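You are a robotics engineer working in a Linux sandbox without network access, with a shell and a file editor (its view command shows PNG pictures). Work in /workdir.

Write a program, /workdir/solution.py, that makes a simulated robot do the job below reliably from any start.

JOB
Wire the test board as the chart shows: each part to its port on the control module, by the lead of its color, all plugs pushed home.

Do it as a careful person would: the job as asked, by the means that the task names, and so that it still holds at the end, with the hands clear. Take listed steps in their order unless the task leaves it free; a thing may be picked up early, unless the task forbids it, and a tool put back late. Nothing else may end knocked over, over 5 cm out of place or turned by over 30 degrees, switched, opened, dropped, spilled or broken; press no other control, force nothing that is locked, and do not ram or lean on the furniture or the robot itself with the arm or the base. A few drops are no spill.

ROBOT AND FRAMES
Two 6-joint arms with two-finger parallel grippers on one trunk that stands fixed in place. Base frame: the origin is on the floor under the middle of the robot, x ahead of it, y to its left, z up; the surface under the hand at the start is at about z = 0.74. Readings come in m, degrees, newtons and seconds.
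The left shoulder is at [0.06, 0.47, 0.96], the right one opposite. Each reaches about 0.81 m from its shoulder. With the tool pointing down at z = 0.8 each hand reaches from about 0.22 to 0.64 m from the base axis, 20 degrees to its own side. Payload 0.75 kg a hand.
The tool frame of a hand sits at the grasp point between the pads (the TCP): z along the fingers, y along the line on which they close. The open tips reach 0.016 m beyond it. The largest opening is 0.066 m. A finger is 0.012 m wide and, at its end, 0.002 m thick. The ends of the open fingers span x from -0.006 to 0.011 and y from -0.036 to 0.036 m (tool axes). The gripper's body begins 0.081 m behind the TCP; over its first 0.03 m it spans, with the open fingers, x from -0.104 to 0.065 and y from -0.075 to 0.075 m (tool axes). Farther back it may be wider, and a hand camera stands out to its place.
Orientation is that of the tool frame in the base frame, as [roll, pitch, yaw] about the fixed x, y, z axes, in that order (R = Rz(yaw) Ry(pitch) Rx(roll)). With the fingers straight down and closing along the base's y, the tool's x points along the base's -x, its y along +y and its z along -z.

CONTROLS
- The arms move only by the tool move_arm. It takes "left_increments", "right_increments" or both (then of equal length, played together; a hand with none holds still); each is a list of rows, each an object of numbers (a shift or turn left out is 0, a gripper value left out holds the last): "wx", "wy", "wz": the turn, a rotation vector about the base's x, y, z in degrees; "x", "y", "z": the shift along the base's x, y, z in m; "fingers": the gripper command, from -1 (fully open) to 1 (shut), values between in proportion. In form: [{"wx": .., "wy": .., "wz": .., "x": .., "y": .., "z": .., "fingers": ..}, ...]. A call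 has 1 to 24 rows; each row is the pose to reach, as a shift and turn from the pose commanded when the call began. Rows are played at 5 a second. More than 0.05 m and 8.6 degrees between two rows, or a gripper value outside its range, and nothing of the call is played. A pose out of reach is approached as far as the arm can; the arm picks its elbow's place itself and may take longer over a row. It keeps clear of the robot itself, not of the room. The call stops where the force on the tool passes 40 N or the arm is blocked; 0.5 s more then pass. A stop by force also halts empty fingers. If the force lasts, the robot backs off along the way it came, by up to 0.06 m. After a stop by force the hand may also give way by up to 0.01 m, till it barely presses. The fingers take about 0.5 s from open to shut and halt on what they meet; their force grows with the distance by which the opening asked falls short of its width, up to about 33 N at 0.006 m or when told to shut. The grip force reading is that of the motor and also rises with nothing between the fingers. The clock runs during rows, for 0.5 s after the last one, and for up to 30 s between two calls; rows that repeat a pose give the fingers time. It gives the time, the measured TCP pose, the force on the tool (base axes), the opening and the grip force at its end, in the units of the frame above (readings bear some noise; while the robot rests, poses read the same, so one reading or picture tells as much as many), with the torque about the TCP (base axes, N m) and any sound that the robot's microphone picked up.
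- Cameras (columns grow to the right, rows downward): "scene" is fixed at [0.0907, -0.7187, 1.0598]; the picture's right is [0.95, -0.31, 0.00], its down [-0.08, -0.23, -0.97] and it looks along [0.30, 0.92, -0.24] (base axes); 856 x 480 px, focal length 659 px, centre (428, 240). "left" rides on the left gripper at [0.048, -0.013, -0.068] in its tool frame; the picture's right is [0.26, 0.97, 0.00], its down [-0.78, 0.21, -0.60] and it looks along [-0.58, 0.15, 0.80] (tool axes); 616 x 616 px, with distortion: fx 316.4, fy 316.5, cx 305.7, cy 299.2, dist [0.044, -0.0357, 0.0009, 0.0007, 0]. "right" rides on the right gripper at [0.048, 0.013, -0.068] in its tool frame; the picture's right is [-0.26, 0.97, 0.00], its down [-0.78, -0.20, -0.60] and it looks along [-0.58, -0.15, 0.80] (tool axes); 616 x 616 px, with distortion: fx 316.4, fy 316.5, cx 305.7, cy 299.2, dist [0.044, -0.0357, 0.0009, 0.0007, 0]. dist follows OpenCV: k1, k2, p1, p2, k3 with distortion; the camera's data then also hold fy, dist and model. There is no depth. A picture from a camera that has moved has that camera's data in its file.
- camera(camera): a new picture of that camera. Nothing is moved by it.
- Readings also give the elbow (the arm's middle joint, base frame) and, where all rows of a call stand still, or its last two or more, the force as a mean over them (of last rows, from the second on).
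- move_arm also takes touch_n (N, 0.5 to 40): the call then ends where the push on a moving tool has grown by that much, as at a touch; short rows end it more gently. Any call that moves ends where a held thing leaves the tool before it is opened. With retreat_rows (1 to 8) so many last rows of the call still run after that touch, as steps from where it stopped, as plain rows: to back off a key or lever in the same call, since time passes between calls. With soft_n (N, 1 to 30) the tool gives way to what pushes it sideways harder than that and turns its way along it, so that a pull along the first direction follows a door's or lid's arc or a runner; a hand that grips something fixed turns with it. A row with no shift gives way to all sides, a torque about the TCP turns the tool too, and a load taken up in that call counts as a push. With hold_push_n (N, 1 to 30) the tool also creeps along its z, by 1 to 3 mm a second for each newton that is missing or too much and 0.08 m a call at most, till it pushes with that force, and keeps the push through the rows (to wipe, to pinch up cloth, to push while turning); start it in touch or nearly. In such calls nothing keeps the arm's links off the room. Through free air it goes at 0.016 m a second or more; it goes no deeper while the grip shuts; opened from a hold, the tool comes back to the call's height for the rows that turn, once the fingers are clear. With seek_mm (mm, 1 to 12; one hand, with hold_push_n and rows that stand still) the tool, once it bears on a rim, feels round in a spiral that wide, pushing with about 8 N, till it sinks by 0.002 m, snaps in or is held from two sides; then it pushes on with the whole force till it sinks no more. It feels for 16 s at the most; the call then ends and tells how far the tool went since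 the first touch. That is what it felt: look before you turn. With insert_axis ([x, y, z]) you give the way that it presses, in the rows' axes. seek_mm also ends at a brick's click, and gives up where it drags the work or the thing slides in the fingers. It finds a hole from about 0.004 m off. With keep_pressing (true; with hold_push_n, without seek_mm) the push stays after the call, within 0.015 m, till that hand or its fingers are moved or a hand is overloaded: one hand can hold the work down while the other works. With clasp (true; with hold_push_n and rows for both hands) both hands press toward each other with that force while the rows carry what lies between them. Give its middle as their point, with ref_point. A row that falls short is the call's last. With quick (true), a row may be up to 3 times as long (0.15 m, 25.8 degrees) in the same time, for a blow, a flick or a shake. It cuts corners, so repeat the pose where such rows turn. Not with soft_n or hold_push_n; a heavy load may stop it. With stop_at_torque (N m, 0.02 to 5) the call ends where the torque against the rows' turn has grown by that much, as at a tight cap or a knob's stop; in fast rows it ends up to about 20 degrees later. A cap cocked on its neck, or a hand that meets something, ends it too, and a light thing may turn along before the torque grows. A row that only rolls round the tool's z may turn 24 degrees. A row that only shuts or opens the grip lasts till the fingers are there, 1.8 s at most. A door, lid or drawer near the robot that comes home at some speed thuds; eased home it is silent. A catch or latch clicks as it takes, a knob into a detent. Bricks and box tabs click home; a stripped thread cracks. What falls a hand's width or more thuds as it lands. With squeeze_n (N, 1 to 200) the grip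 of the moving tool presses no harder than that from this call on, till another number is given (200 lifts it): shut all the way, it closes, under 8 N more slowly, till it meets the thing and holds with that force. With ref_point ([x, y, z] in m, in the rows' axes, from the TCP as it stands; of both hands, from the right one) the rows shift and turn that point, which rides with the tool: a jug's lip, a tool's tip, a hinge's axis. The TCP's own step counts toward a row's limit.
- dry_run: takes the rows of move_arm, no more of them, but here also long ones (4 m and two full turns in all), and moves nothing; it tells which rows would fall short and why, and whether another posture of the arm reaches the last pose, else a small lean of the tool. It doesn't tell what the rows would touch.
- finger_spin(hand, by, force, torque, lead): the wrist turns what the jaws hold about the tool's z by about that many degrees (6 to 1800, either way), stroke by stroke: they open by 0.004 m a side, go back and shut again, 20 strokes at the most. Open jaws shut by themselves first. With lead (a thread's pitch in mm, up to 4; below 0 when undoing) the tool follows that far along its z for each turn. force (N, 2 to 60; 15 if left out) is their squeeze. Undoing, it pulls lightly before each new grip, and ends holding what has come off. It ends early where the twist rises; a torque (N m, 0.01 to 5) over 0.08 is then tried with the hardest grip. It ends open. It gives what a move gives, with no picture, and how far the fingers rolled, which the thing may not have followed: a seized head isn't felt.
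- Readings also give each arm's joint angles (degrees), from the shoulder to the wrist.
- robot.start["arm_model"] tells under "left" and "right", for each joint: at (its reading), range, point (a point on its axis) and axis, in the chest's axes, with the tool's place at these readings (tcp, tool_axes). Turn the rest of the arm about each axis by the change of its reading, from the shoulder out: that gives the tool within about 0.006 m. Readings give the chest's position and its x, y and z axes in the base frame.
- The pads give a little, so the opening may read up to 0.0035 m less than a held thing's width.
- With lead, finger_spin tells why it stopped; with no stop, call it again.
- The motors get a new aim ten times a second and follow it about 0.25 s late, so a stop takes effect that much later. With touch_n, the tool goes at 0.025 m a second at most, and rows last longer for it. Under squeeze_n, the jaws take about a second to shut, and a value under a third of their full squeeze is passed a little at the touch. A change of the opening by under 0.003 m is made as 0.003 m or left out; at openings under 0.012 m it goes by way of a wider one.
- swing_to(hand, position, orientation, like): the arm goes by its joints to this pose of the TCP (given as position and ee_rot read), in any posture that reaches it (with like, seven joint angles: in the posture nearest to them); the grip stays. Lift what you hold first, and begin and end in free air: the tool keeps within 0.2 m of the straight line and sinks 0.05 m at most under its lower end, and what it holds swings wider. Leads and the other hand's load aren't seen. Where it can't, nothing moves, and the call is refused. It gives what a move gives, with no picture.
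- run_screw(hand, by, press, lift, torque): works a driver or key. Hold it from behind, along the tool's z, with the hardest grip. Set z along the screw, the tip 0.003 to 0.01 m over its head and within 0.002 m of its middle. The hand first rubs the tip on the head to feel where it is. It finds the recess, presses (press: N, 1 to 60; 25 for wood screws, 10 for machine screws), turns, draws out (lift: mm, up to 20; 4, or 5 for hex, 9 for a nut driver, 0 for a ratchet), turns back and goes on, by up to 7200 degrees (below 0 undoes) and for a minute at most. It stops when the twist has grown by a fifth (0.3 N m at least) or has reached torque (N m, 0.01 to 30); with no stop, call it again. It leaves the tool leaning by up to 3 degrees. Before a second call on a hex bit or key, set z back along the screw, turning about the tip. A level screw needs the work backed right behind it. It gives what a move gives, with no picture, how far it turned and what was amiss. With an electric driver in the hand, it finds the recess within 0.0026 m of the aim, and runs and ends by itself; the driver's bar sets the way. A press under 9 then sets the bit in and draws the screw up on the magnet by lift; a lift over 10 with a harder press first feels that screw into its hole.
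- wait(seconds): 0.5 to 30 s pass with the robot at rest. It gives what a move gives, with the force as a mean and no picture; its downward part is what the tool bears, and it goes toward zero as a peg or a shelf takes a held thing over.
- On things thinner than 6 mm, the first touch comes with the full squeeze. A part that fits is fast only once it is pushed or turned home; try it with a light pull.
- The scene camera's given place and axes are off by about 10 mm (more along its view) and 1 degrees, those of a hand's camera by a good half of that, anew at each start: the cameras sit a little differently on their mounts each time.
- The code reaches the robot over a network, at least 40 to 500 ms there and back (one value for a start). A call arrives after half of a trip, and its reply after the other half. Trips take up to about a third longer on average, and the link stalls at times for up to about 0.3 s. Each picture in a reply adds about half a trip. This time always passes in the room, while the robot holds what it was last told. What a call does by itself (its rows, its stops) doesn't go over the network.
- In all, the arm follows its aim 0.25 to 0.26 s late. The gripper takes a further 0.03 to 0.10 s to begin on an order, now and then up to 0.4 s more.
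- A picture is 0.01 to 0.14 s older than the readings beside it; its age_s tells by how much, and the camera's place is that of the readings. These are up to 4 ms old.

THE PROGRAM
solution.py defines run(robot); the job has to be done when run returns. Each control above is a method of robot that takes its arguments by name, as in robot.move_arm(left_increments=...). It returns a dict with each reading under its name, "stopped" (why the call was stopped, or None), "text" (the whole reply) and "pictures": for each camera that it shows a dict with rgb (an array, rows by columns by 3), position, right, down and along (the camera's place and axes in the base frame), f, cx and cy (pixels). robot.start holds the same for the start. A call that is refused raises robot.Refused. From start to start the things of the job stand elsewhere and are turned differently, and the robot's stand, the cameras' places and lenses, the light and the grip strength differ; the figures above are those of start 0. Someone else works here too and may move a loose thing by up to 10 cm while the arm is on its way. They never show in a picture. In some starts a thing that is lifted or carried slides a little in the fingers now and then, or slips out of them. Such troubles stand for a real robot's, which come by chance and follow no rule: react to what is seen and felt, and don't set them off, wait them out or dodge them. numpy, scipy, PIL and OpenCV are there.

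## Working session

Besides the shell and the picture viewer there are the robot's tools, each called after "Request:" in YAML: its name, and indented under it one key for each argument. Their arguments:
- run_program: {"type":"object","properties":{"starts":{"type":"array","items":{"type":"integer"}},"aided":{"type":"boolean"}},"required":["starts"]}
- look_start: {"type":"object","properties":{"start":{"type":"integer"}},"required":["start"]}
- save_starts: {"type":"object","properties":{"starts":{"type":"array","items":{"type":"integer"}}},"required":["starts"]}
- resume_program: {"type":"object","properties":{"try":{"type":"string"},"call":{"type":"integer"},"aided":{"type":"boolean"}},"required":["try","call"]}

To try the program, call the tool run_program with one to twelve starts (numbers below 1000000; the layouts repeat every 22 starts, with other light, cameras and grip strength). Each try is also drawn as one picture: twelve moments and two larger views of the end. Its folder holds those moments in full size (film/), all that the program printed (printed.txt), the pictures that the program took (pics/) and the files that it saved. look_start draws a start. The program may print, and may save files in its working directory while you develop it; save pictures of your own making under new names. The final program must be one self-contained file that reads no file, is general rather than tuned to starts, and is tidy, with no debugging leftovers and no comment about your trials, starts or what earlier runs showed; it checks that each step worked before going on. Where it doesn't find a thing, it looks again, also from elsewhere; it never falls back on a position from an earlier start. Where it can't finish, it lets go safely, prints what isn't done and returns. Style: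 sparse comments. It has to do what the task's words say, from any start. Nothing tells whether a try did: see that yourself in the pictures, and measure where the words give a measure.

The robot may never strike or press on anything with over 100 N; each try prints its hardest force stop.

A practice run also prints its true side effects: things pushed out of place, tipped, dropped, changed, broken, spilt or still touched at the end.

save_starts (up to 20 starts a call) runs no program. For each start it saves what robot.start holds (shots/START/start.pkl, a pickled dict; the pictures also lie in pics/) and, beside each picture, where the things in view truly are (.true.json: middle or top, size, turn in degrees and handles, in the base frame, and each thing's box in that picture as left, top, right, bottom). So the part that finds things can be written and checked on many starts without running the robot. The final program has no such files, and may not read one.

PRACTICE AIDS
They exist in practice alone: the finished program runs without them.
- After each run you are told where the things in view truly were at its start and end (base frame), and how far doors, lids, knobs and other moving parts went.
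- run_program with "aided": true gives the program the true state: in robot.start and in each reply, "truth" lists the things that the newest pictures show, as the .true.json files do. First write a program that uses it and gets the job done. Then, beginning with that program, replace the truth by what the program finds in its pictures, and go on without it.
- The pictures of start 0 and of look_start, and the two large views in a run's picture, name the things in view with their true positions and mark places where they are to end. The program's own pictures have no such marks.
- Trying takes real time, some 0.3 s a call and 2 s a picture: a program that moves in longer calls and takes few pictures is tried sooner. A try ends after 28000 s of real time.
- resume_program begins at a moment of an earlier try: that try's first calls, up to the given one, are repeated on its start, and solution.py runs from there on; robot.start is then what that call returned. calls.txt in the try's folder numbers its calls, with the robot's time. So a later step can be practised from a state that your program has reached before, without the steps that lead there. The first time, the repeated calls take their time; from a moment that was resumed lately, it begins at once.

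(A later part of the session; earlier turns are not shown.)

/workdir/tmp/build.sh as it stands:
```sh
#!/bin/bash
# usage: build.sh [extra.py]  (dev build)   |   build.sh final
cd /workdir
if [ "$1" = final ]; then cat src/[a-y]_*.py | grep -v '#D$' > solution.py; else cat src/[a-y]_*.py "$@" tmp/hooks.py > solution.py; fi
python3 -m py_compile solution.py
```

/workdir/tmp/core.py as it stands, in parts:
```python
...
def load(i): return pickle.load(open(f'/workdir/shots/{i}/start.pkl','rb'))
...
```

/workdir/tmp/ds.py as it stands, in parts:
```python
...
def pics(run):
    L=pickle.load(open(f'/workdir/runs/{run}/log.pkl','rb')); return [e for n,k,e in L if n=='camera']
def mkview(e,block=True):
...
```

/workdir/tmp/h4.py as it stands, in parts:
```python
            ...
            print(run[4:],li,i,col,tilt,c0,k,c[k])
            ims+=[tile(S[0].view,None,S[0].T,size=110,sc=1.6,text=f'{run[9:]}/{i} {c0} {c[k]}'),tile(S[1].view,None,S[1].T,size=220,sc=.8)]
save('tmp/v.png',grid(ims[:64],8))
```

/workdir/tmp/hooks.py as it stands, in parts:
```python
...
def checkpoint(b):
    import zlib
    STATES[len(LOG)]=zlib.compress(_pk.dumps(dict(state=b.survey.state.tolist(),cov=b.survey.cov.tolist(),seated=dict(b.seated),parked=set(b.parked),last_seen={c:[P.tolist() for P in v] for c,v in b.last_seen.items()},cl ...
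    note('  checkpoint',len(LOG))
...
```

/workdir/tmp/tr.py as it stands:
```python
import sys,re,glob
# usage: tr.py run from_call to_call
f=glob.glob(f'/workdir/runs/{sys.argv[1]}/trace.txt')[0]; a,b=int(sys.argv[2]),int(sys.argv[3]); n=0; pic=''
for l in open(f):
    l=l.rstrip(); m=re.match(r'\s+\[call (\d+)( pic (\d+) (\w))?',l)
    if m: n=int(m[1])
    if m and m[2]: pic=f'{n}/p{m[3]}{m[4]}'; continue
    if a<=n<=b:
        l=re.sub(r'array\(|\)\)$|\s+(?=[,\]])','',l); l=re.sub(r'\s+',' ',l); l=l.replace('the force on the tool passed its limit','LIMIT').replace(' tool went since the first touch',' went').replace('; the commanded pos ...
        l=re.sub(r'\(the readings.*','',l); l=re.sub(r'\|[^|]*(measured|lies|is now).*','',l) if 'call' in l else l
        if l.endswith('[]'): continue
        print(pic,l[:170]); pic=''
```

View /workdir/tmp/v.png

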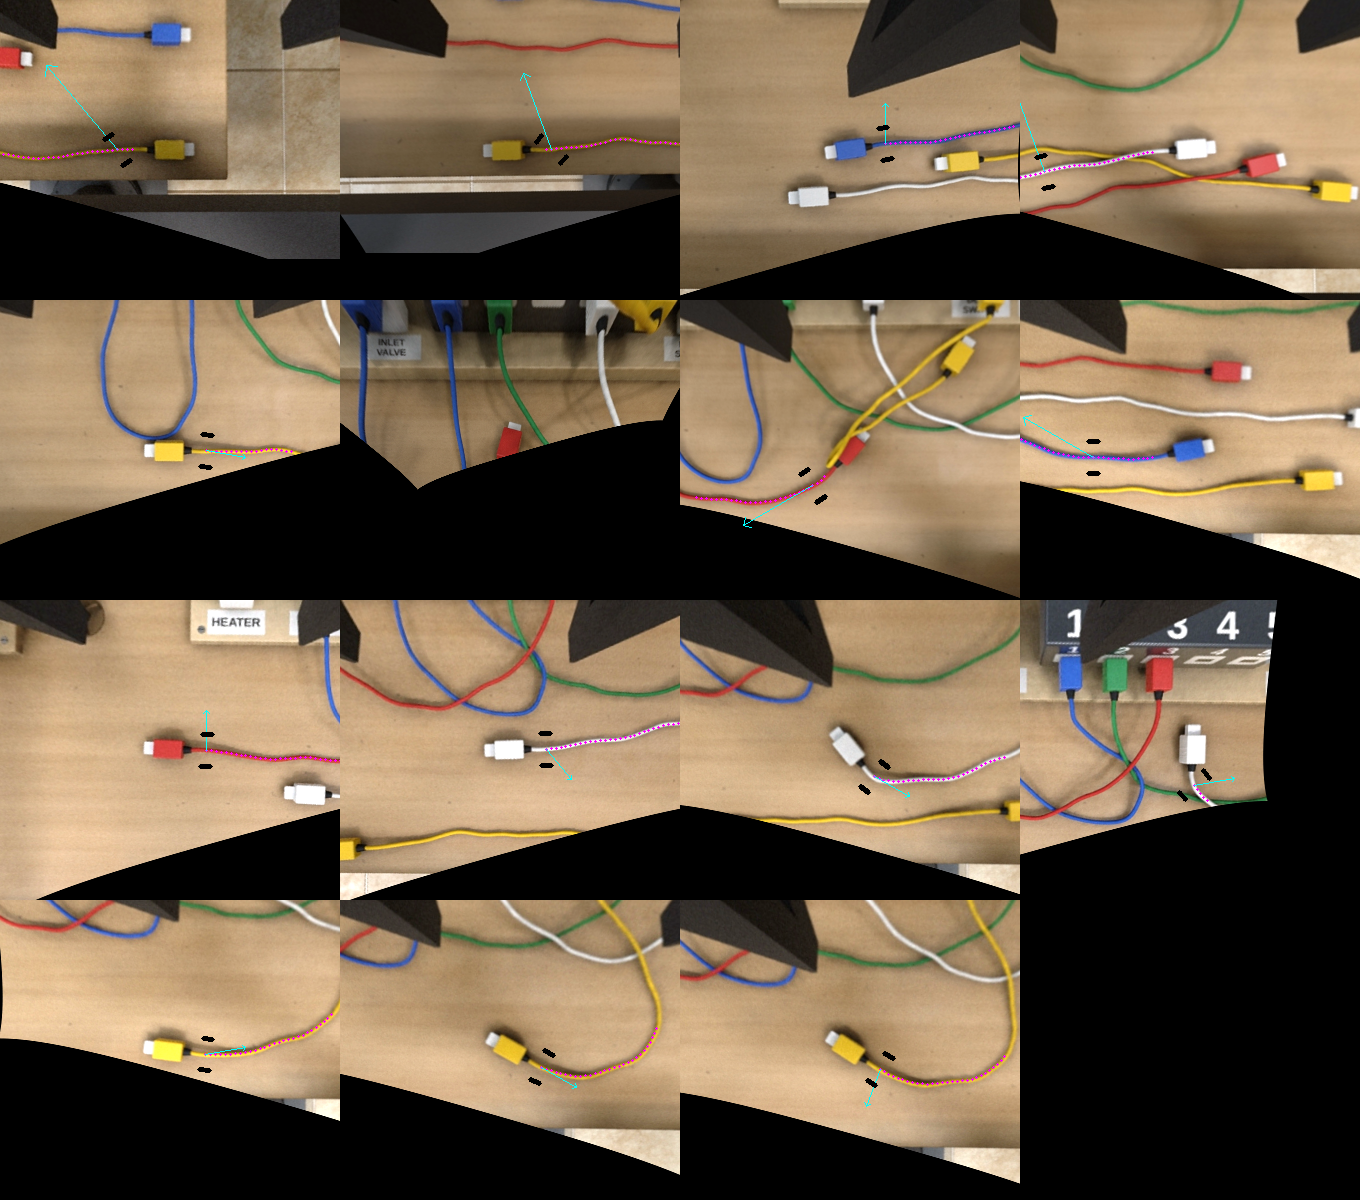

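```bash
cd /workdir && sed -i "s/last_seen={c:\[P.tolist() for P in v\]/last_seen={c:[P.tolist() for P in v]/" tmp/hooks.py && tmp/build.sh && rm -rf old/src_016 && cp -r src old/src_016 && python3 -m pyflakes solution.py 2>&1 | head
```

```text
python3.13: No module named pyflakes
```

Request:
run_program:
  starts: [0,2,5,8,13,18]
  aided: true

```text
start 0: the program ran to its end; ended at 786 s after 375 calls; force stops 2, the hardest at 40 N; side effects: none; picture: runs/016_start0/film.png
truly, at the start (base frame, m): yellow lead middle [0.215, 0.031, 0.743]; yellow plug middle [0.212, 0.237, 0.748], turned 1.0 degrees; yellow plug middle [0.217, -0.175, 0.748], turned -179.0 degrees; red lead middle [0.318, 0.19, 0.743]; red plug middle [0.332, 0.396, 0.748], turned -3.0 degrees; red plug middle [0.308, -0.015, 0.748], turned 176.0 degrees; white lead middle [0.384, 0.036, 0.743]; white plug middle [0.42, 0.238, 0.748], turned -19.0 degrees; white plug middle [0.388, -0.168, 0.748], turned -176.0 degrees; blue lead middle [0.349, 0.033, 0.743]; blue plug middle [0.373, 0.237, 0.748], turned 0.0 degrees; blue plug middle [0.33, -0.172, 0.748], turned 179.0 degrees; green lead middle [0.407, 0.114, 0.743]; green plug middle [0.386, 0.319, 0.748], turned 6.0 degrees; green plug middle [0.428, -0.091, 0.748], turned -174.0 degrees; thumb nut middle [0.51, 0.591, 0.864], turned -90.0 degrees
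truly, at the end (base frame, m): yellow lead middle [0.382, 0.0, 0.76]; yellow plug middle [0.491, 0.04, 0.78], turned -90.0 degrees; yellow plug middle [0.491, -0.025, 0.78], turned -89.0 degrees; red lead middle [0.396, 0.235, 0.759]; red plug middle [0.49, 0.345, 0.78], turned -89.0 degrees; red plug middle [0.491, 0.12, 0.78], turned -90.0 degrees; white lead middle [0.398, -0.04, 0.759]; white plug middle [0.491, 0.08, 0.78], turned -90.0 degrees; white plug middle [0.491, -0.155, 0.78], turned -91.0 degrees; blue lead middle [0.382, 0.238, 0.76]; blue plug middle [0.491, 0.265, 0.78], turned -91.0 degrees; blue plug middle [0.491, 0.2, 0.78], turned -89.0 degrees; green lead middle [0.403, 0.037, 0.758]; green plug middle [0.491, 0.16, 0.78], turned -90.0 degrees; green plug middle [0.49, -0.09, 0.78], turned -91.0 degrees; thumb nut middle [0.51, 0.591, 0.864], turned -90.0 degrees
All ten plugs are home.

start 2: the program ran to its end; ended at 866 s after 453 calls; force stops 0; side effects: none; picture: runs/016_start2/film.png
truly, at the start (base frame, m): yellow lead middle [0.248, 0.015, 0.743]; yellow plug middle [0.232, 0.22, 0.748], turned 5.0 degrees; yellow plug middle [0.267, -0.19, 0.748], turned -172.0 degrees; red lead middle [0.296, 0.124, 0.743]; red plug middle [0.346, 0.324, 0.748], turned -10.0 degrees; red plug middle [0.272, -0.079, 0.748], turned -176.0 degrees; white lead middle [0.321, 0.119, 0.745]; white plug middle [0.28, 0.321, 0.748], turned 10.0 degrees; white plug middle [0.338, -0.085, 0.748], turned 177.0 degrees; blue lead middle [0.362, -0.017, 0.743]; blue plug middle [0.396, 0.186, 0.748], turned -10.0 degrees; blue plug middle [0.324, -0.219, 0.748], turned 168.0 degrees; green lead middle [0.427, 0.076, 0.743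]; green plug middle [0.412, 0.282, 0.748], turned 4.0 degrees; green plug middle [0.441, -0.129, 0.748], turned -176.0 degrees; scaled impeller middle [0.495, 0.45, 0.752], turned -70.0 degrees
truly, at the end (base frame, m): yellow lead middle [0.382, -0.052, 0.76]; yellow plug middle [0.491, -0.01, 0.78], turned -89.0 degrees; yellow plug middle [0.491, -0.075, 0.78], turned -89.0 degrees; red lead middle [0.394, 0.186, 0.765]; red plug middle [0.491, 0.295, 0.78], turned -90.0 degrees; red plug middle [0.491, 0.07, 0.78], turned -90.0 degrees; white lead middle [0.399, -0.097, 0.763]; white plug middle [0.489, 0.03, 0.78], turned -91.0 degrees; white plug middle [0.491, -0.205, 0.78], turned -90.0 degrees; blue lead middle [0.382, 0.185, 0.759]; blue plug middle [0.491, 0.215, 0.78], turned -91.0 degrees; blue plug middle [0.491, 0.15, 0.78], turned -90.0 degrees; green lead middle [0.407, 0.002, 0.758]; green plug middle [0.491, 0.11, 0.78], turned -90.0 degrees; green plug middle [0.49, -0.14, 0.78], turned -92.0 degrees; thumb nut middle [0.51, 0.541, 0.864], turned -90.0 degrees
All ten plugs are home.
FAILED blue port 1 the fingers did not get down

start 5: the program ran to its end; ended at 716 s after 377 calls; force stops 1, the hardest at 41 N; side effects: none; picture: runs/016_start5/film.png
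truly, at the start (base frame, m): yellow lead middle [0.217, 0.1, 0.743]; yellow plug middle [0.223, 0.306, 0.748], turned -2.0 degrees; yellow plug middle [0.212, -0.106, 0.748], turned 178.0 degrees; red lead middle [0.368, 0.285, 0.743]; red plug middle [0.396, 0.489, 0.748], turned -7.0 degrees; red plug middle [0.349, 0.08, 0.748], turned 174.0 degrees; white lead middle [0.295, 0.137, 0.743]; white plug middle [0.313, 0.342, 0.748], turned -5.0 degrees; white plug middle [0.277, -0.068, 0.748], turned 175.0 degrees; blue lead middle [0.403, 0.089, 0.743]; blue plug middle [0.384, 0.293, 0.748], turned 2.0 degrees; blue plug middle [0.424, -0.116, 0.748], turned -174.0 degrees; green lead middle [0.391, 0.086, 0.744]; green plug middle [0.429, 0.285, 0.748], turned 0.0 degrees; green plug middle [0.349, -0.113, 0.748], turned 176.0 degrees; scaled impeller middle [0.495, 0.55, 0.752], turned -70.0 degrees
truly, at the end (base frame, m): yellow lead middle [0.381, 0.052, 0.763]; yellow plug middle [0.49, 0.09, 0.78], turned -91.0 degrees; yellow plug middle [0.49, 0.025, 0.779], turned -89.0 degrees; red lead middle [0.394, 0.285, 0.765]; red plug middle [0.49, 0.395, 0.78], turned -89.0 degrees; red plug middle [0.491, 0.17, 0.781], turned -90.0 degrees; white lead middle [0.397, 0.011, 0.759]; white plug middle [0.491, 0.13, 0.779], turned -90.0 degrees; white plug middle [0.491, -0.105, 0.78], turned -92.0 degrees; blue lead middle [0.386, 0.271, 0.757]; blue plug middle [0.491, 0.315, 0.78], turned -91.0 degrees; blue plug middle [0.49, 0.249, 0.78], turned -87.0 degrees; green lead middle [0.402, 0.082, 0.758]; green plug middle [0.491, 0.21, 0.78], turned -89.0 degrees; green plug middle [0.491, -0.04, 0.78], turned -91.0 degrees; thumb nut middle [0.51,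 0.641, 0.864], turned -90.0 degrees
All ten plugs are home.
FAILED yellow door switch the fingers did not get down ; FAILED yellow door switch the fingers did not get down

start 8: the program ran to its end; ended at 1013 s after 582 calls; force stops 0; side effects: none; picture: runs/016_start8/film.png
truly, at the start (base frame, m): yellow lead middle [0.277, 0.068, 0.743]; yellow plug middle [0.262, 0.274, 0.748], turned 4.0 degrees; yellow plug middle [0.292, -0.137, 0.748], turned -176.0 degrees; red lead middle [0.404, 0.159, 0.743]; red plug middle [0.412, 0.364, 0.748], turned -2.0 degrees; red plug middle [0.396, -0.047, 0.748], turned 178.0 degrees; white lead middle [0.361, 0.021, 0.743]; white plug middle [0.37, 0.226, 0.748], turned -2.0 degrees; white plug middle [0.352, -0.185, 0.748], turned 178.0 degrees; blue lead middle [0.492, 0.1, 0.743]; blue plug middle [0.494, 0.306, 0.748], turned 0.0 degrees; blue plug middle [0.491, -0.106, 0.748], turned 180.0 degrees; green lead middle [0.462, -0.001, 0.743]; green plug middle [0.458, 0.205, 0.748], turned 1.0 degrees; green plug middle [0.467, -0.207, 0.748], turned -179.0 degrees; scaled impeller middle [0.545, 0.45, 0.752], turned -70.0 degrees
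truly, at the end (base frame, m): yellow lead middle [0.432, -0.053, 0.76]; yellow plug middle [0.54, -0.011, 0.78], turned -87.0 degrees; yellow plug middle [0.541, -0.075, 0.78], turned -89.0 degrees; red lead middle [0.445, 0.185, 0.762]; red plug middle [0.541, 0.295, 0.78], turned -90.0 degrees; red plug middle [0.541, 0.07, 0.78], turned -90.0 degrees; white lead middle [0.451, -0.1, 0.76]; white plug middle [0.54, 0.031, 0.78], turned -93.0 degrees; white plug middle [0.541, -0.205, 0.78], turned -90.0 degrees; blue lead middle [0.447, 0.144, 0.759]; blue plug middle [0.541, 0.215, 0.78], turned -90.0 degrees; blue plug middle [0.541, 0.15, 0.78], turned -89.0 degrees; green lead middle [0.453, -0.011, 0.757]; green plug middle [0.54, 0.11, 0.779], turned -90.0 degrees; green plug middle [0.541, -0.14, 0.78], turned -91.0 degrees; thumb nut middle [0.56, 0.541, 0.864], turned -90.0 degrees
All ten plugs are home.

start 13: the program ran to its end; ended at 740 s after 421 calls; force stops 0; side effects: none; picture: runs/016_start13/film.png
truly, at the start (base frame, m): yellow lead middle [0.298, -0.086, 0.743]; yellow plug middle [0.312, 0.117, 0.748], turned 6.0 degrees; yellow plug middle [0.265, -0.288, 0.748], turned 175.0 degrees; red lead middle [0.252, -0.016, 0.744]; red plug middle [0.219, 0.188, 0.748], turned 10.0 degrees; red plug middle [0.292, -0.218, 0.748], turned -166.0 degrees; white lead middle [0.295, 0.056, 0.744]; white plug middle [0.278, 0.261, 0.748], turned 4.0 degrees; white plug middle [0.308, -0.15, 0.748], turned 180.0 degrees; blue lead middle [0.352, 0.021, 0.743]; blue plug middle [0.324, 0.225, 0.748], turned 8.0 degrees; blue plug middle [0.373, -0.184, 0.748], turned -176.0 degrees; green lead middle [0.406,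 -0.065, 0.743]; green plug middle [0.433, 0.139, 0.748], turned -7.0 degrees; green plug middle [0.379, -0.269, 0.748], turned 171.0 degrees; thumb nut middle [0.51, 0.491, 0.864], turned -90.0 degrees
truly, at the end (base frame, m): yellow lead middle [0.435, -0.037, 0.78]; yellow plug middle [0.491, -0.06, 0.78], turned -91.0 degrees; yellow plug middle [0.491, -0.125, 0.78], turned -91.0 degrees; red lead middle [0.394, 0.135, 0.763]; red plug middle [0.49, 0.245, 0.78], turned -88.0 degrees; red plug middle [0.491, 0.02, 0.78], turned -90.0 degrees; white lead middle [0.397, -0.141, 0.76]; white plug middle [0.49, -0.021, 0.78], turned -88.0 degrees; white plug middle [0.491, -0.255, 0.78], turned -90.0 degrees; blue lead middle [0.382, 0.137, 0.758]; blue plug middle [0.49, 0.165, 0.779], turned -91.0 degrees; blue plug middle [0.491, 0.1, 0.78], turned -89.0 degrees; green lead middle [0.402, -0.067, 0.757]; green plug middle [0.491, 0.06, 0.78], turned -89.0 degrees; green plug middle [0.491, -0.19, 0.78], turned -92.0 degrees; thumb nut middle [0.51, 0.491, 0.864], turned -90.0 degrees
All ten plugs are home.
FAILED blue inlet valve inspection the fingers did not get down

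start 18: the program ran to its end; ended at 1150 s after 522 calls; force stops 0; side effects: none; picture: runs/016_start18/film.png
truly, at the start (base frame, m): yellow lead middle [0.405, 0.149, 0.743]; yellow plug middle [0.405, 0.355, 0.748], turned -2.0 degrees; yellow plug middle [0.397, -0.057, 0.748], turned 173.0 degrees; red lead middle [0.349, 0.112, 0.743]; red plug middle [0.348, 0.318, 0.748], turned 0.0 degrees; red plug middle [0.349, -0.094, 0.748], turned -180.0 degrees; white lead middle [0.386, 0.008, 0.743]; white plug middle [0.389, 0.214, 0.748], turned 0.0 degrees; white plug middle [0.381, -0.198, 0.748], turned 179.0 degrees; blue lead middle [0.426, 0.09, 0.743]; blue plug middle [0.421, 0.296, 0.748], turned 3.0 degrees; blue plug middle [0.433, -0.116, 0.748], turned -175.0 degrees; green lead middle [0.464, 0.019, 0.743]; green plug middle [0.457, 0.225, 0.748], turned 2.0 degrees; green plug middle [0.47, -0.187, 0.748], turned -178.0 degrees; scaled impeller middle [0.545, 0.45, 0.752], turned -70.0 degrees
truly, at the end (base frame, m): yellow lead middle [0.431, -0.047, 0.76]; yellow plug middle [0.54, -0.01, 0.78], turned -91.0 degrees; yellow plug middle [0.541, -0.075, 0.78], turned -90.0 degrees; red lead middle [0.446, 0.184, 0.761]; red plug middle [0.541, 0.295, 0.78], turned -90.0 degrees; red plug middle [0.541, 0.07, 0.78], turned -91.0 degrees; white lead middle [0.447, -0.091, 0.766]; white plug middle [0.541, 0.03, 0.78], turned -91.0 degrees; white plug middle [0.541, -0.205, 0.78], turned -90.0 degrees; blue lead middle [0.472, 0.139, 0.763]; blue plug middle [0.541, 0.215, 0.78], turned -91.0 degrees; blue plug middle [0.541, 0.15, 0.78], turned -91.0 degrees; green lead middle [0.451, -0.018, 0.757]; green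 plug middle [0.541, 0.11, 0.78], turned -89.0 degrees; green plug middle [0.54, -0.14, 0.78], turned -92.0 degrees; thumb nut middle [0.56, 0.541, 0.864], turned -90.0 degrees
All ten plugs are home.
FAILED yellow port 5 the cable can't be reached
```

```bash
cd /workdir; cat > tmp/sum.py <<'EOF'
import sys,re,glob
for d in sys.argv[1:]:
  for f in sorted(glob.glob(f'/workdir/runs/{d}*/trace.txt')):
    out=[]; n=0
    for l in open(f):
        s=l.strip(); m=re.match(r'\[call (\d+)',s)
        if m: n=m[1]
        if s.startswith('take'):
            p=s.split(')')[1].split(); out.append(f'{n}:{s.split()[1][0]}{p[0][0]}{p[1]}')
        elif s.startswith('tug'): out.append('TUG')
        elif s.startswith('retilt'): out.append('RT%s>%s'%tuple(s.split()[1:3]))
        elif s.startswith('spot'): out.append('sp')
        elif s.startswith('roll '): out.append('ROLL')
        elif s.startswith('draped') and int(s.split()[1])>200: out.append('DRAPED')
        elif s.startswith('FAILED'): out.append('FAIL(%s)'%' '.join(s.split()[-3:]))
        elif s.startswith('SEATED'): out.append('|')
        elif s.startswith('DOUBTED') and s!='DOUBTED []': out.append(s)
        elif m and ('pop' in s or 'thud' in s or 'stopped' in s or 'left the' in s): out.append('<%s %s>'%(n,re.sub(r'\[call \d+\] ','',s)[:40]))
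        elif 'Traceback' in s: out.append('CRASH')
    print(f.split('/')[-2],' '.join(out))
EOF
python3 tmp/sum.py 016
```

```text
016_start0 46:gr10 <67 stopped in row 10 (right hand): the arm > <68 heard: snap | stopped in row 8 (right ha> | 73:gl20 TUG <80 stopped in row 1 (left hand): the force > 85:gl20 | 111:wr20 | 150:wl20 TUG 161:wl20 | 184:bl20 | 209:bl20 | 233:rl20 | 257:rl20 | 283:yN{} TUG 293:yr20 | 320:yN{} TUG 330:yl30 |
016_start13 46:gr20 | 72:gl20 | 96:bl20 | 120:br20 sp 134:bl20 | 188:wr20 | 213:wr40 TUG 226:wr40 | 252:yr35 | 278:yr35 | 304:rN{} TUG 314:rN{} TUG 324:rl20 | 350:rl40 <372 heard: snap | stopped in row 8 (left han> | FAIL(not get down) DOUBTED ['inlet valve']
016_start18 40:gr15 | 65:gl20 | 89:bl20 TUG 100:bl20 | 124:br5 TUG 137:br-10 sp 154:bl20 | 181:yr0 TUG 193:yl20 sp 208:yl20 sp 223:yr-10 sp RT-12>35 sp RT14>35 sp RT15>35 sp 258:yr35 | 284:yl20 FAIL(can't be reached) 290:yl20 TUG 302:yl20 TUG 314:yr20 sp RT21>40 sp RT31>40 <352 heard: snap | stopped in row 9 (right ha> | 356:wr20 | 381:wl20 sp RT19>40 sp RT32>40 sp RT31>40 sp 416:wl15 sp RT14>40 sp RT32>40 | 454:rl20 | 478:rl35 |
016_start2 46:gr15 | 71:gl20 | 95:bl20 | 120:bl35 TUG 135:bl20 TUG 147:bl20 TUG FAIL(not get down) 157:bl25 TUG 171:bl20 | 197:wl20 sp 214:wl20 sp 230:wr10 | 256:wl30 TUG 270:wl15 sp RT-20>40 | 301:rl20 | 325:rl20 | 350:yr-20 sp RT-20>20 | 383:yN{} TUG 393:yl10 sp 407:yr20 |
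016_start5 45:bl20 | 69:bl20 | 95:gr20 | 121:gl20 | 147:rl20 | 172:rl20 | 199:wr20 | 225:wl20 | 251:yN{} TUG FAIL(not get down) 258:yN{} TUG FAIL(not get down) 265:yN{} TUG <271 stopped in row 7 (right hand): the force> 275:yr-15 sp 290:yl20 sp RT14>40 | 323:yN{} TUG 333:yl20 |
016_start8 45:bl20 | 71:br-10 sp 85:bl20 | 112:gr20 | 137:gl25 | 164:rl20 | 188:rl40 | 213:wr20 | 252:wl20 sp RT18>40 sp RT28>40 sp RT28>40 sp 287:wl40 | 312:yr30 | 337:yl20 sp 351:yr20 sp RT20>40 sp RT35>40 sp RT35>40 sp 390:yr20 sp RT21>40 sp RT34>40 sp RT34>40 sp 425:yr20 sp RT22>40 sp RT35>40 sp RT35>40 sp 460:yr20 sp RT19>40 sp RT31>40 sp RT31>40 sp 495:yr20 sp RT20>40 sp RT33>40 sp RT34>40 sp 530:yr20 sp RT21>40 <557 heard: snap | stopped in row 8 (right ha> |
```

View /workdir/runs/016_start0/film.png

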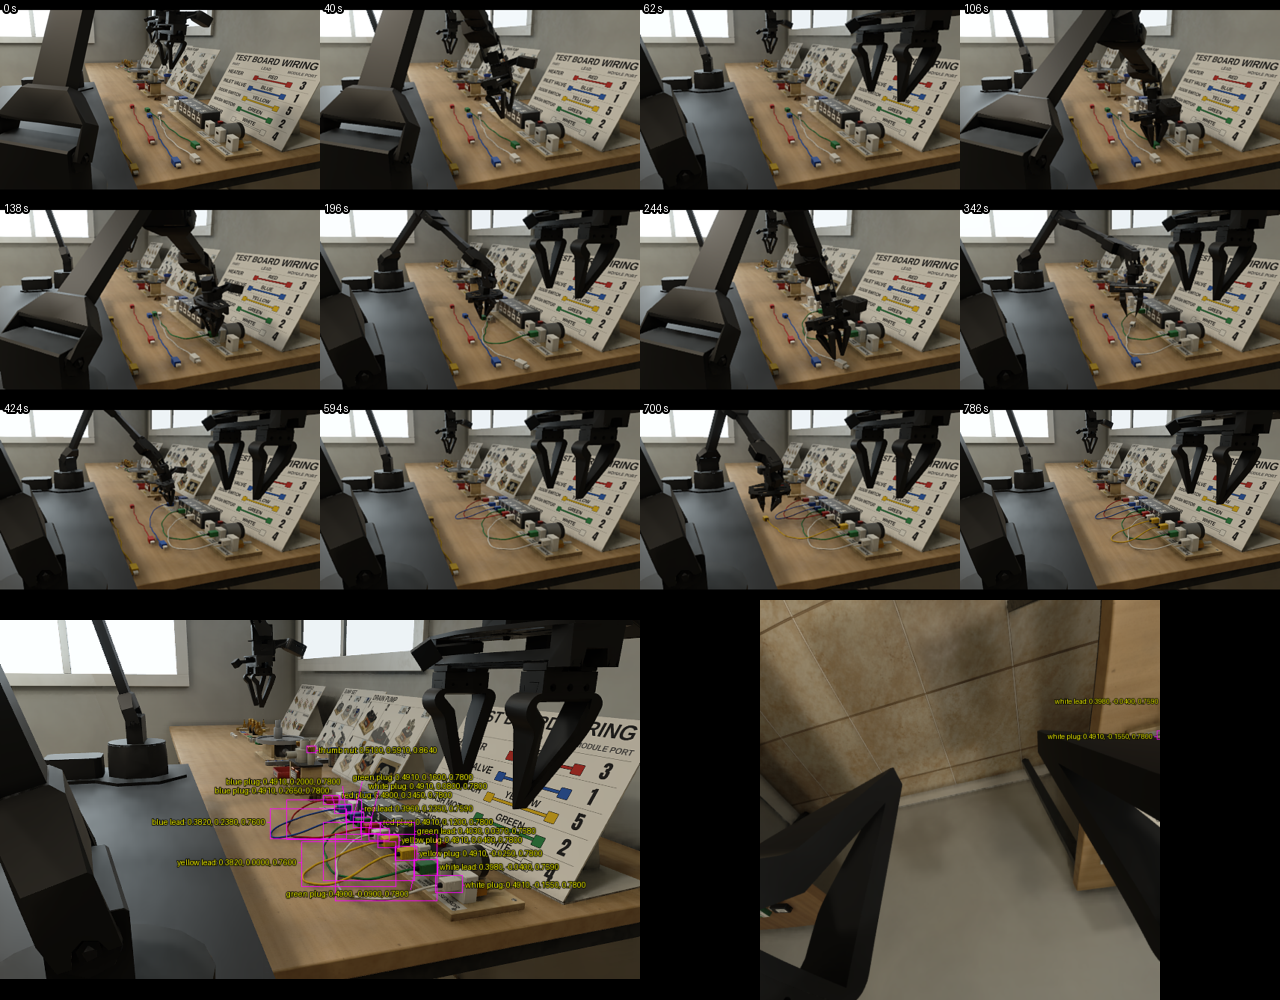

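```bash
cd /workdir && python3 tmp/tr.py 016_start8 351 395 | grep -v "pad\|draped\|refit\|place"; echo; python3 tmp/tr.py 016_start18 223 258 | grep -v "pad\|draped\|refit\|place"
```

```text
351/p92l  look left [305. 46.] -10 {'yellow': ['(299 43 744 | r0 p0 h78)']}
  take yellow (299 43 744 | r0 p0 h78) right 20 for port 5
  miss [0.7 0. 0.] [-1.9, -4.0, 2.1]
  grip 0.0168
360/p95r  in hand 0.94 [(54, 59), (21, 21)] [ 0.1 0.2 -0.1 -0.2 -0.3 -0.1]
  ease -18.2
  spot (318 15 743 | r0 p0 h77) 0
  retilt 20 40
  pressed [-0.4 0.2 -0.1 -0.1 -0.6 -1.2] 0.0178 3.6
  regrip 0.0168 32.8
367/p96r  in hand 0.77 [(39, 57), (21, 21)] [-0. -7.2 -0.1 -0.8 0.2 3.9]
  ease -3.1
  ease -3.1
  spot (333 -1 743 | r0 p0 h77) 0
  retilt 35 40
  pressed [ 0.7 0.2 -0.2 0.7 -0.4 1.1] 0.0178 3.9
  regrip 0.0168 33.0
374/p97r  in hand 0.71 [(34, 57), (21, 21)] [ 0.1 -6.9 -0.2 0.2 -0.1 1.7]
  ease -2.9
377/p98r  in hand 0.88 [(48, 57), (21, 21)] [ 0. 0.1 0.4 -0.2 0.2 0.1]
  board (143, 0.79, (14, 14)) plug [ 0.4 0.3 3.5 -33.8 3.6 2.1]
  ease -3.1
  ease -3.1
  spot (362 -16 743 | r0 p0 h3) 0
  retilt 35 40
  pressed [ 0.1 -0.4 0.5 -0.5 1.8 0.9] 0.0178 2.9
  regrip 0.0168 33.5
384/p99r  in hand 0.88 [(48, 57), (21, 21)] [ 0. -6.7 0.2 -0. 0.1 1.6]
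  ease -3.1
  spot (377 -46 743 | r0 p0 h4) 0
  checkpoint 388
390/p100r  look right [374. -44.] -10 {'yellow': ['(339 -5 746 | r89 p-1 h50)']}
  take yellow (339 -5 746 | r89 p-1 h50) right 20 for port 5
  miss [1.1 0.2 0.9] [-3.1, -4.9, 2.4]
  grip 0.0168

223/p57r  look right [287. -66.] -10 {'yellow': ['(283 -71 744 | r1 p-1 h-110)']}
  take yellow (283 -71 744 | r1 p-1 h-110) right -10 for door switch
  miss [-0.1 0.2 0.1] [-2.2, -4.1, 1.9]
  grip 0.0168
231/p60r  in hand 0.96 [(58, 61), (21, 21)] [-0.1 -1.6 -0. 0.4 -0.1 0.4]
  ease -17.5
  spot (318 -158 743 | r0 p0 h-110) 0
  retilt -12 35
  pressed [ 0.2 -0.2 0.2 -0.5 1.2 0.] 0.0178 4.0
  regrip 0.0168 32.8
238/p61r  in hand 0.96 [(56, 59), (21, 21)] [ 0.1 -22.8 -0.7 -3.1 -0.2 10.8]
  ease -1.9
  ease -1.9
  spot (318 -158 743 | r0 p0 h-110) -0.2
  retilt 14 35
  pressed [0.2 0.2 0.7 1.7 3.6 5.2] 0.0178 3.8
  regrip 0.0168 32.3
245/p62r  in hand 0.91 [(52, 59), (21, 21)] [ -0. -21.9 -0.4 -3.4 -0.1 5.7]
  ease -1.2
  ease -1.2
  spot (318 -158 743 | r0 p0 h-110) 0
  retilt 15 35
  pressed [0.4 0.1 0.4 0.7 2.6 5.5] 0.0178 3.8
  regrip 0.0168 33.2
252/p63r  in hand 1.0 [(59, 59), (21, 21)] [ 0. -22.5 -0.1 -2.4 -0.1 5.4]
  ease -1.5
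  spot (334 -218 743 | r0 p0 h-90) -0.4
  checkpoint 256
258/p64r  look right [ 334. -218.] -10 {'yellow': ['(332 -220 744 | r0 p0 h-88)']}
  take yellow (332 -220 744 | r0 p0 h-88) right 35 for door switch
```

```bash
cd /workdir && python3 tmp/tr.py 016_start0 63 86 | cut -c1-200; grep -h "call 67\]\|call 80\]" runs/016_start0/trace.txt | cut -c1-400; echo; python3 tmp/tr.py 016_start5 251 290 | grep -v "pad\|draped"
```

```text
60/p16r  [call 67] stopped in row 10 (right hand): the arm was blocked
  press 28 [ 9.1 0.7 -0.6] [-0.4 0. 0.1] [-3.7, -4.2, 4.6] 62.1
  [call 68] heard: snap | stopped in row 8 (right hand): LIMIT at 40 N 
  press 28 [10.4 0.9 -0.6] [-0.1 -0.2 -0.5] [-3.8, -4.0, 5.5] 62.2
 SEATED green wash motor 144
  checkpoint 70
73/p17l  look left [387. 253.] -10 {'green': ['(389 254 743 | r0 p-0 h87)']}
  take green (389 254 743 | r0 p-0 h87) left 20 for port 2
75/p18l  refit 0.79 True (391 256 742 | r1 p-0 h87) [ 1.3 2.1 -1.2]
  place (76, 10, (10.5, 0.0245, 0)) (370, 20)
  tug green (389 254 743 | r0 p-0 h87) left [387. 217. 735.] yaw 90 tilt 0 slant 0 [ 40. -69.3 0.]
77/p19l  cable 4.0 0.0
  miss [4.5 0.2 6.9] [1.2, -0.4, 13.3]
  miss [ 4.8 -1.2 5.3] [1.5, 1.4, 19.4]
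  [call 80] stopped in row 1 (left hand): LIMIT at 40 N 
  grip 0.0068
  pulled 0.0056
  checkpoint 83
85/p20l  look left [429. 184.] -10 {'green': ['(410 196 742 | r2 p-1 h98)']}
  take green (410 196 742 | r2 p-1 h98) left 20 for port 2
      [call 67] stopped in row 10 (right hand): the arm was blocked; the commanded pose is now the measured one
      [call 80] stopped in row 1 (left hand): the force on the tool passed its limit at 40 N (the readings are from after the stop); the commanded pose is now the mea

251/p66r  look right [ 207. -107.] -10 {'yellow': ['(211 -106 746 | r-1 p-1 h-92)']}
  take yellow (211 -106 746 | r-1 p-1 h-92) None {} for door switch
  tug yellow (211 -106 746 | r-1 p-1 h-92) right [213. -69. 736.] yaw -47 tilt 24 slant 45 [80. 0. 0.]
253/p67r  cable 4.3 -2.0
  miss [ 4.2 10.5 12.1] [-2.4, -2.3, 16.0]
 FAILED yellow door switch the fingers did not get down
  checkpoint 256
258/p68r  look right [ 211. -106.] -10 {'yellow': ['(222 -108 748 | r-1 p-6 h-88)']}
  take yellow (222 -108 748 | r-1 p-6 h-88) None {} for door switch
  tug yellow (222 -108 748 | r-1 p-6 h-88) right [221. -71. 736.] yaw -58 tilt 24 slant 30 [80. 0. 0.]
260/p69r  cable 4.4 -2.0
  [call 261] right hand out of reach, approached as far as the arm can: row 5 (row 5: the arm would meet the robot's body; short by 0.004 m and 0.0 degrees)
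  miss [ 3.5 4.3 12.8] [-1.8, -4.0, 13.2]
 FAILED yellow door switch the fingers did not get down
  checkpoint 263
265/p70r  look right [ 222. -108.] -10 {'yellow': ['(227 -107 745 | r-1 p1 h-87)']}
  take yellow (227 -107 745 | r-1 p1 h-87) None {} for door switch
  tug yellow (227 -107 745 | r-1 p1 h-87) right [225. -70. 736.] yaw -57 tilt 24 slant 30 [60. 0. 0.]
267/p71r  cable 4.2 -2.0
  miss [-0. 8.4 7.4] [-5.4, -8.8, 18.1]
  miss [-0.3 7.9 7.4] [-2.2, 4.1, 23.4]
  grip 0.003
  [call 271] stopped in row 7 (right hand): LIMIT at 41 N 
  pulled 0.0026
  checkpoint 273
275/p72r  look right [ 287. -107.] -10 {'yellow': ['(249 -103 748 | r93 p-0 h-63)']}
  take yellow (249 -103 748 | r93 p-0 h-63) right -15 for door switch
277/p73r  refit 0.92 True (252 -105 749 | r-0 p-11 h-61) [ 2.9 -2.2 3.]
  place (0, -15, (None, 0.03, 0)) (0, -15)
279/p74r  refit 0.85 True (252 -106 747 | r-2 p-8 h-61) [ 0.2 -0.8 -3.]
  miss [-1.4 -2.2 -2.1] [0.4, 1.0, 2.9]
  miss [-0. 2.4 2.9] [1.2, 1.6, -4.3]
  grip 0.017
284/p75r  in hand 0.76 [(46, 67), (21, 21)] [ 0. 1.3 0.2 1.9 -0. -2.5]
  spot (315 -66 744 | r0 p0 h-61) -5
  checkpoint 288
290/p76r  look right [317. -70.] -10 {'yellow': ['(316 -64 744 | r2 p-1 h-52)']}
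  take yellow (316 -64 744 | r2 p-1 h-52) left 20 for door switch
```

```bash
cd /workdir && cat > tmp/mv.py <<'EOF'
import sys,pickle,cv2,numpy as np,glob
# usage: mv.py cols scale run:idx,idx ...   (hand pictures from several runs)
cols=int(sys.argv[1]); sc=float(sys.argv[2]); ims=[]
for a in sys.argv[3:]:
    run,idx=a.split(':'); L=pickle.load(open(f'/workdir/runs/{run}/log.pkl','rb')); P=[e['pic'] for n,k,e in L if n=='camera']
    for i in map(int,idx.split(',')):
        im=cv2.imdecode(P[i]['png'],1)[...,::-1].copy(); im=np.clip(im[:400]*1.25,0,255).astype(np.uint8)
        im=cv2.resize(im,None,fx=sc,fy=sc,interpolation=cv2.INTER_AREA); cv2.putText(im,f'{run[9:]}/{i}',(5,20),0,.6,(0,0,255),2); ims.append(im)
ims+= [np.zeros_like(ims[0])]*(-len(ims)%cols)
cv2.imwrite('/workdir/tmp/v.png',np.vstack([np.hstack(ims[i:i+cols]) for i in range(0,len(ims),cols)]))
EOF
python3 tmp/mv.py 3 0.72 016_start0:18,19,20 016_start5:67,69,71 016_start18:60,61,62 016_start8:95,96,97
python3 - <<'EOF'
import pickle,numpy as np
for run,idx in (('016_start18',(59,60,61,62,63)),('016_start8',(94,95,96,97,99))):
    L=pickle.load(open(f'/workdir/runs/{run}/log.pkl','rb')); P=[e for n,k,e in L if n=='camera']
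    for i in idx:
        print(run,i,[{k:v for k,v in t.items() if k!='box'} for t in P[i].get('truth',[]) if 'yellow plug' in str(t)][:2])
EOF
```

```text
016_start18 59 [{'name': 'yellow plug', 'centre': [0.381, 0.321, 0.748], 'size': [0.018, 0.016, 0.038], 'yaw': -8.0, 'tilt': 90, 'foot_top_z': [0.74, 0.756]}, {'name': 'yellow plug', 'centre': [0.285, -0.075, 0.748], 'size': [0.018, 0.016, 0.038], 'yaw': 159.0, 'tilt': 90, 'foot_top_z': [0.74, 0.756]}]
016_start18 60 [{'name': 'yellow plug', 'centre': [0.38, 0.317, 0.748], 'size': [0.018, 0.016, 0.038], 'yaw': -7.0, 'tilt': 90, 'foot_top_z': [0.74, 0.756]}, {'name': 'yellow plug', 'centre': [0.285, -0.076, 0.79], 'size': [0.018, 0.016, 0.038], 'yaw': 159.0, 'tilt': 90, 'foot_top_z': [0.781, 0.798]}]
016_start18 61 [{'name': 'yellow plug', 'centre': [0.363, 0.233, 0.748], 'size': [0.018, 0.016, 0.038], 'yaw': 3.0, 'tilt': 90, 'foot_top_z': [0.74, 0.756]}, {'name': 'yellow plug', 'centre': [0.315, -0.164, 0.793], 'size': [0.018, 0.016, 0.038], 'yaw': 159.0, 'tilt': 112, 'foot_top_z': [0.778, 0.808]}]
016_start18 62 [{'name': 'yellow plug', 'centre': [0.361, 0.236, 0.748], 'size': [0.018, 0.016, 0.038], 'yaw': 7.0, 'tilt': 90, 'foot_top_z': [0.74, 0.756]}, {'name': 'yellow plug', 'centre': [0.319, -0.159, 0.794], 'size': [0.018, 0.016, 0.038], 'yaw': 159.0, 'tilt': 112, 'foot_top_z': [0.779, 0.808]}]
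016_start18 63 [{'name': 'yellow plug', 'centre': [0.36, 0.233, 0.748], 'size': [0.018, 0.016, 0.038], 'yaw': 6.0, 'tilt': 90, 'foot_top_z': [0.74, 0.756]}, {'name': 'yellow plug', 'centre': [0.316, -0.162, 0.794], 'size': [0.018, 0.016, 0.038], 'yaw': 160.0, 'tilt': 112, 'foot_top_z': [0.78, 0.809]}]
016_start8 94 [{'name': 'yellow plug', 'centre': [0.303, 0.053, 0.748], 'size': [0.018, 0.016, 0.038], 'yaw': -12.0, 'tilt': 90, 'foot_top_z': [0.74, 0.756]}, {'name': 'yellow plug', 'centre': [0.541, -0.075, 0.78], 'size': [0.018, 0.016, 0.038], 'yaw': -90.0, 'tilt': 89, 'foot_top_z': [0.772, 0.788]}]
016_start8 95 [{'name': 'yellow plug', 'centre': [0.302, 0.052, 0.788], 'size': [0.018, 0.016, 0.038], 'yaw': -12.0, 'tilt': 90, 'foot_top_z': [0.779, 0.796]}, {'name': 'yellow plug', 'centre': [0.541, -0.075, 0.78], 'size': [0.018, 0.016, 0.038], 'yaw': -90.0, 'tilt': 90, 'foot_top_z': [0.772, 0.788]}]
016_start8 96 [{'name': 'yellow plug', 'centre': [0.318, 0.028, 0.792], 'size': [0.018, 0.016, 0.038], 'yaw': -12.0, 'tilt': 97, 'foot_top_z': [0.782, 0.802]}, {'name': 'yellow plug', 'centre': [0.541, -0.075, 0.78], 'size': [0.018, 0.016, 0.038], 'yaw': -89.0, 'tilt': 90, 'foot_top_z': [0.772, 0.788]}]
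016_start8 97 [{'name': 'yellow plug', 'centre': [0.331, 0.01, 0.79], 'size': [0.018, 0.016, 0.038], 'yaw': -12.0, 'tilt': 97, 'foot_top_z': [0.78, 0.801]}, {'name': 'yellow plug', 'centre': [0.541, -0.075, 0.78], 'size': [0.018, 0.016, 0.038], 'yaw': -89.0, 'tilt': 90, 'foot_top_z': [0.772, 0.788]}]
016_start8 99 [{'name': 'yellow plug', 'centre': [0.366, -0.008, 0.788], 'size': [0.018, 0.016, 0.038], 'yaw': -86.0, 'tilt': 97, 'foot_top_z': [0.778, 0.799]}, {'name': 'yellow plug', 'centre': [0.541, -0.075, 0.78], 'size': [0.018, 0.016, 0.038], 'yaw': -89.0, 'tilt': 90, 'foot_top_z': [0.772, 0.788]}]
```

View /workdir/tmp/v.png

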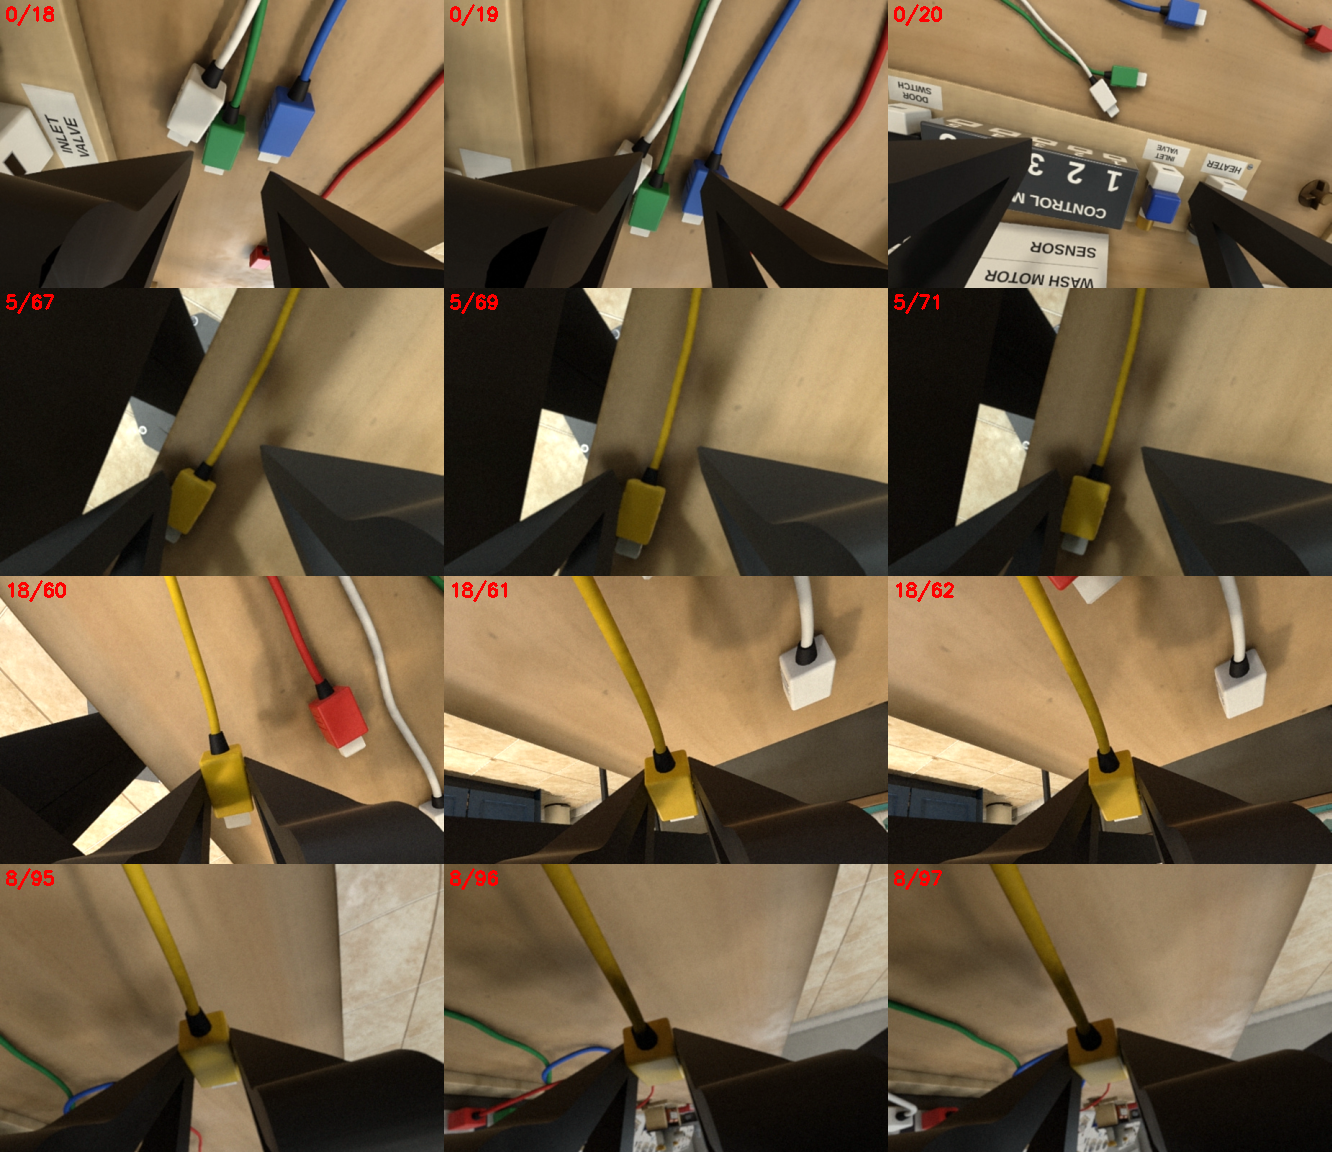

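```bash
cd /workdir && python3 tmp/tr.py 016_start2 118 175 | grep -v "pad\|draped\|checkpoint\|miss \[.\{0,16\}\] \[" | cut -c1-150; python3 tmp/mv.py 4 0.54 016_start2:$(python3 tmp/tr.py 016_start2 118 175 | grep -o '/p[0-9]*' | tr -d '/p' | paste -sd,)
```

```text
120/p31r  look right [ 343. -116.] -10 {'blue': ['(339 -122 740 | r4 p-9 h-89)']}
  take blue (339 -122 740 | r4 p-9 h-89) left 35 for port 1
123/p32l  refit 0.74 True (342 -120 740 | r-0 p0 h-89) [ 3.1 2.2 -1.4]
  place (16, 35, (10.5, 0.0245, 0)) (53, 35)
  tug blue (339 -122 740 | r4 p-9 h-89) left [341. -51. 735.] yaw 76 tilt 12 slant 0 [84.3 70.7 0.]
126/p33l  cable 3.9 -1.0
  grip 0.003
  pulled 0.003
135/p34r  look right [423. -51.] 0 {'blue': ['(370 -73 742 | r-1 p-12 h-75)']}
  take blue (370 -73 742 | r-1 p-12 h-75) left 20 for port 1
138/p35l  refit 0.63 True (369 -61 747 | r91 p5 h-74) [-1.4 11.5 1.2]
  place (156, 10, (10.5, 0.0245, 0)) (348, 20)
  tug blue (370 -73 742 | r-1 p-12 h-75) left [355. -3. 735.] yaw -84 tilt 0 slant 0 [61.3 51.4 0.]
140/p36l  cable 4.3 -2.0
  grip 0.005
  pulled 0.0047
147/p37l  look left [432. -21.] 10 {'blue': ['(396 -49 741 | r1 p-7 h-68)']}
  take blue (396 -49 741 | r1 p-7 h-68) left 20 for port 1
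149/p38l  refit 0.83 True (399 -48 741 | r-0 p1 h-67) [ 3.6 1.3 -1.6]
  place (155, 15, (10.5, 0.03, 4)) (264, 20)
  tug blue (396 -49 741 | r1 p-7 h-68) right [380. -10. 735.] yaw -68 tilt 0 slant 0 [-110. 0. 0.]
152/p39r  cable 4.2 -1.0
 FAILED blue port 1 the fingers did not get down
157/p40r  look right [396. -49.] -10 {'blue': ['(396 -50 747 | r97 p-1 h-67)']}
  take blue (396 -50 747 | r97 p-1 h-67) left 25 for port 1
160/p41l  refit 0.83 True (398 -48 741 | r0 p1 h-66) [ 2.6 1.2 -6.6]
  place (103, 20, (10.5, 0.03, 4)) (241, 25)
  tug blue (396 -50 747 | r97 p-1 h-67) right [377. -6. 735.] yaw -70 tilt 0 slant 0 [-80. 0. 0.]
163/p42r  cable 4.2 -1.0
  grip 0.003
  pulled 0.003
171/p43r  look right [316. -50.] -10 {'blue': ['(323 -68 741 | r-1 p-1 h-64)']}
  take blue (323 -68 741 | r-1 p-1 h-64) left 20 for port 1
174/p44l  refit 0.98 True (326 -65 741 | r-0 p2 h-64) [ 3.3 3.1 -0.4]
  place (0, 20, (None, 0.03, 0)) (0, 20)
```

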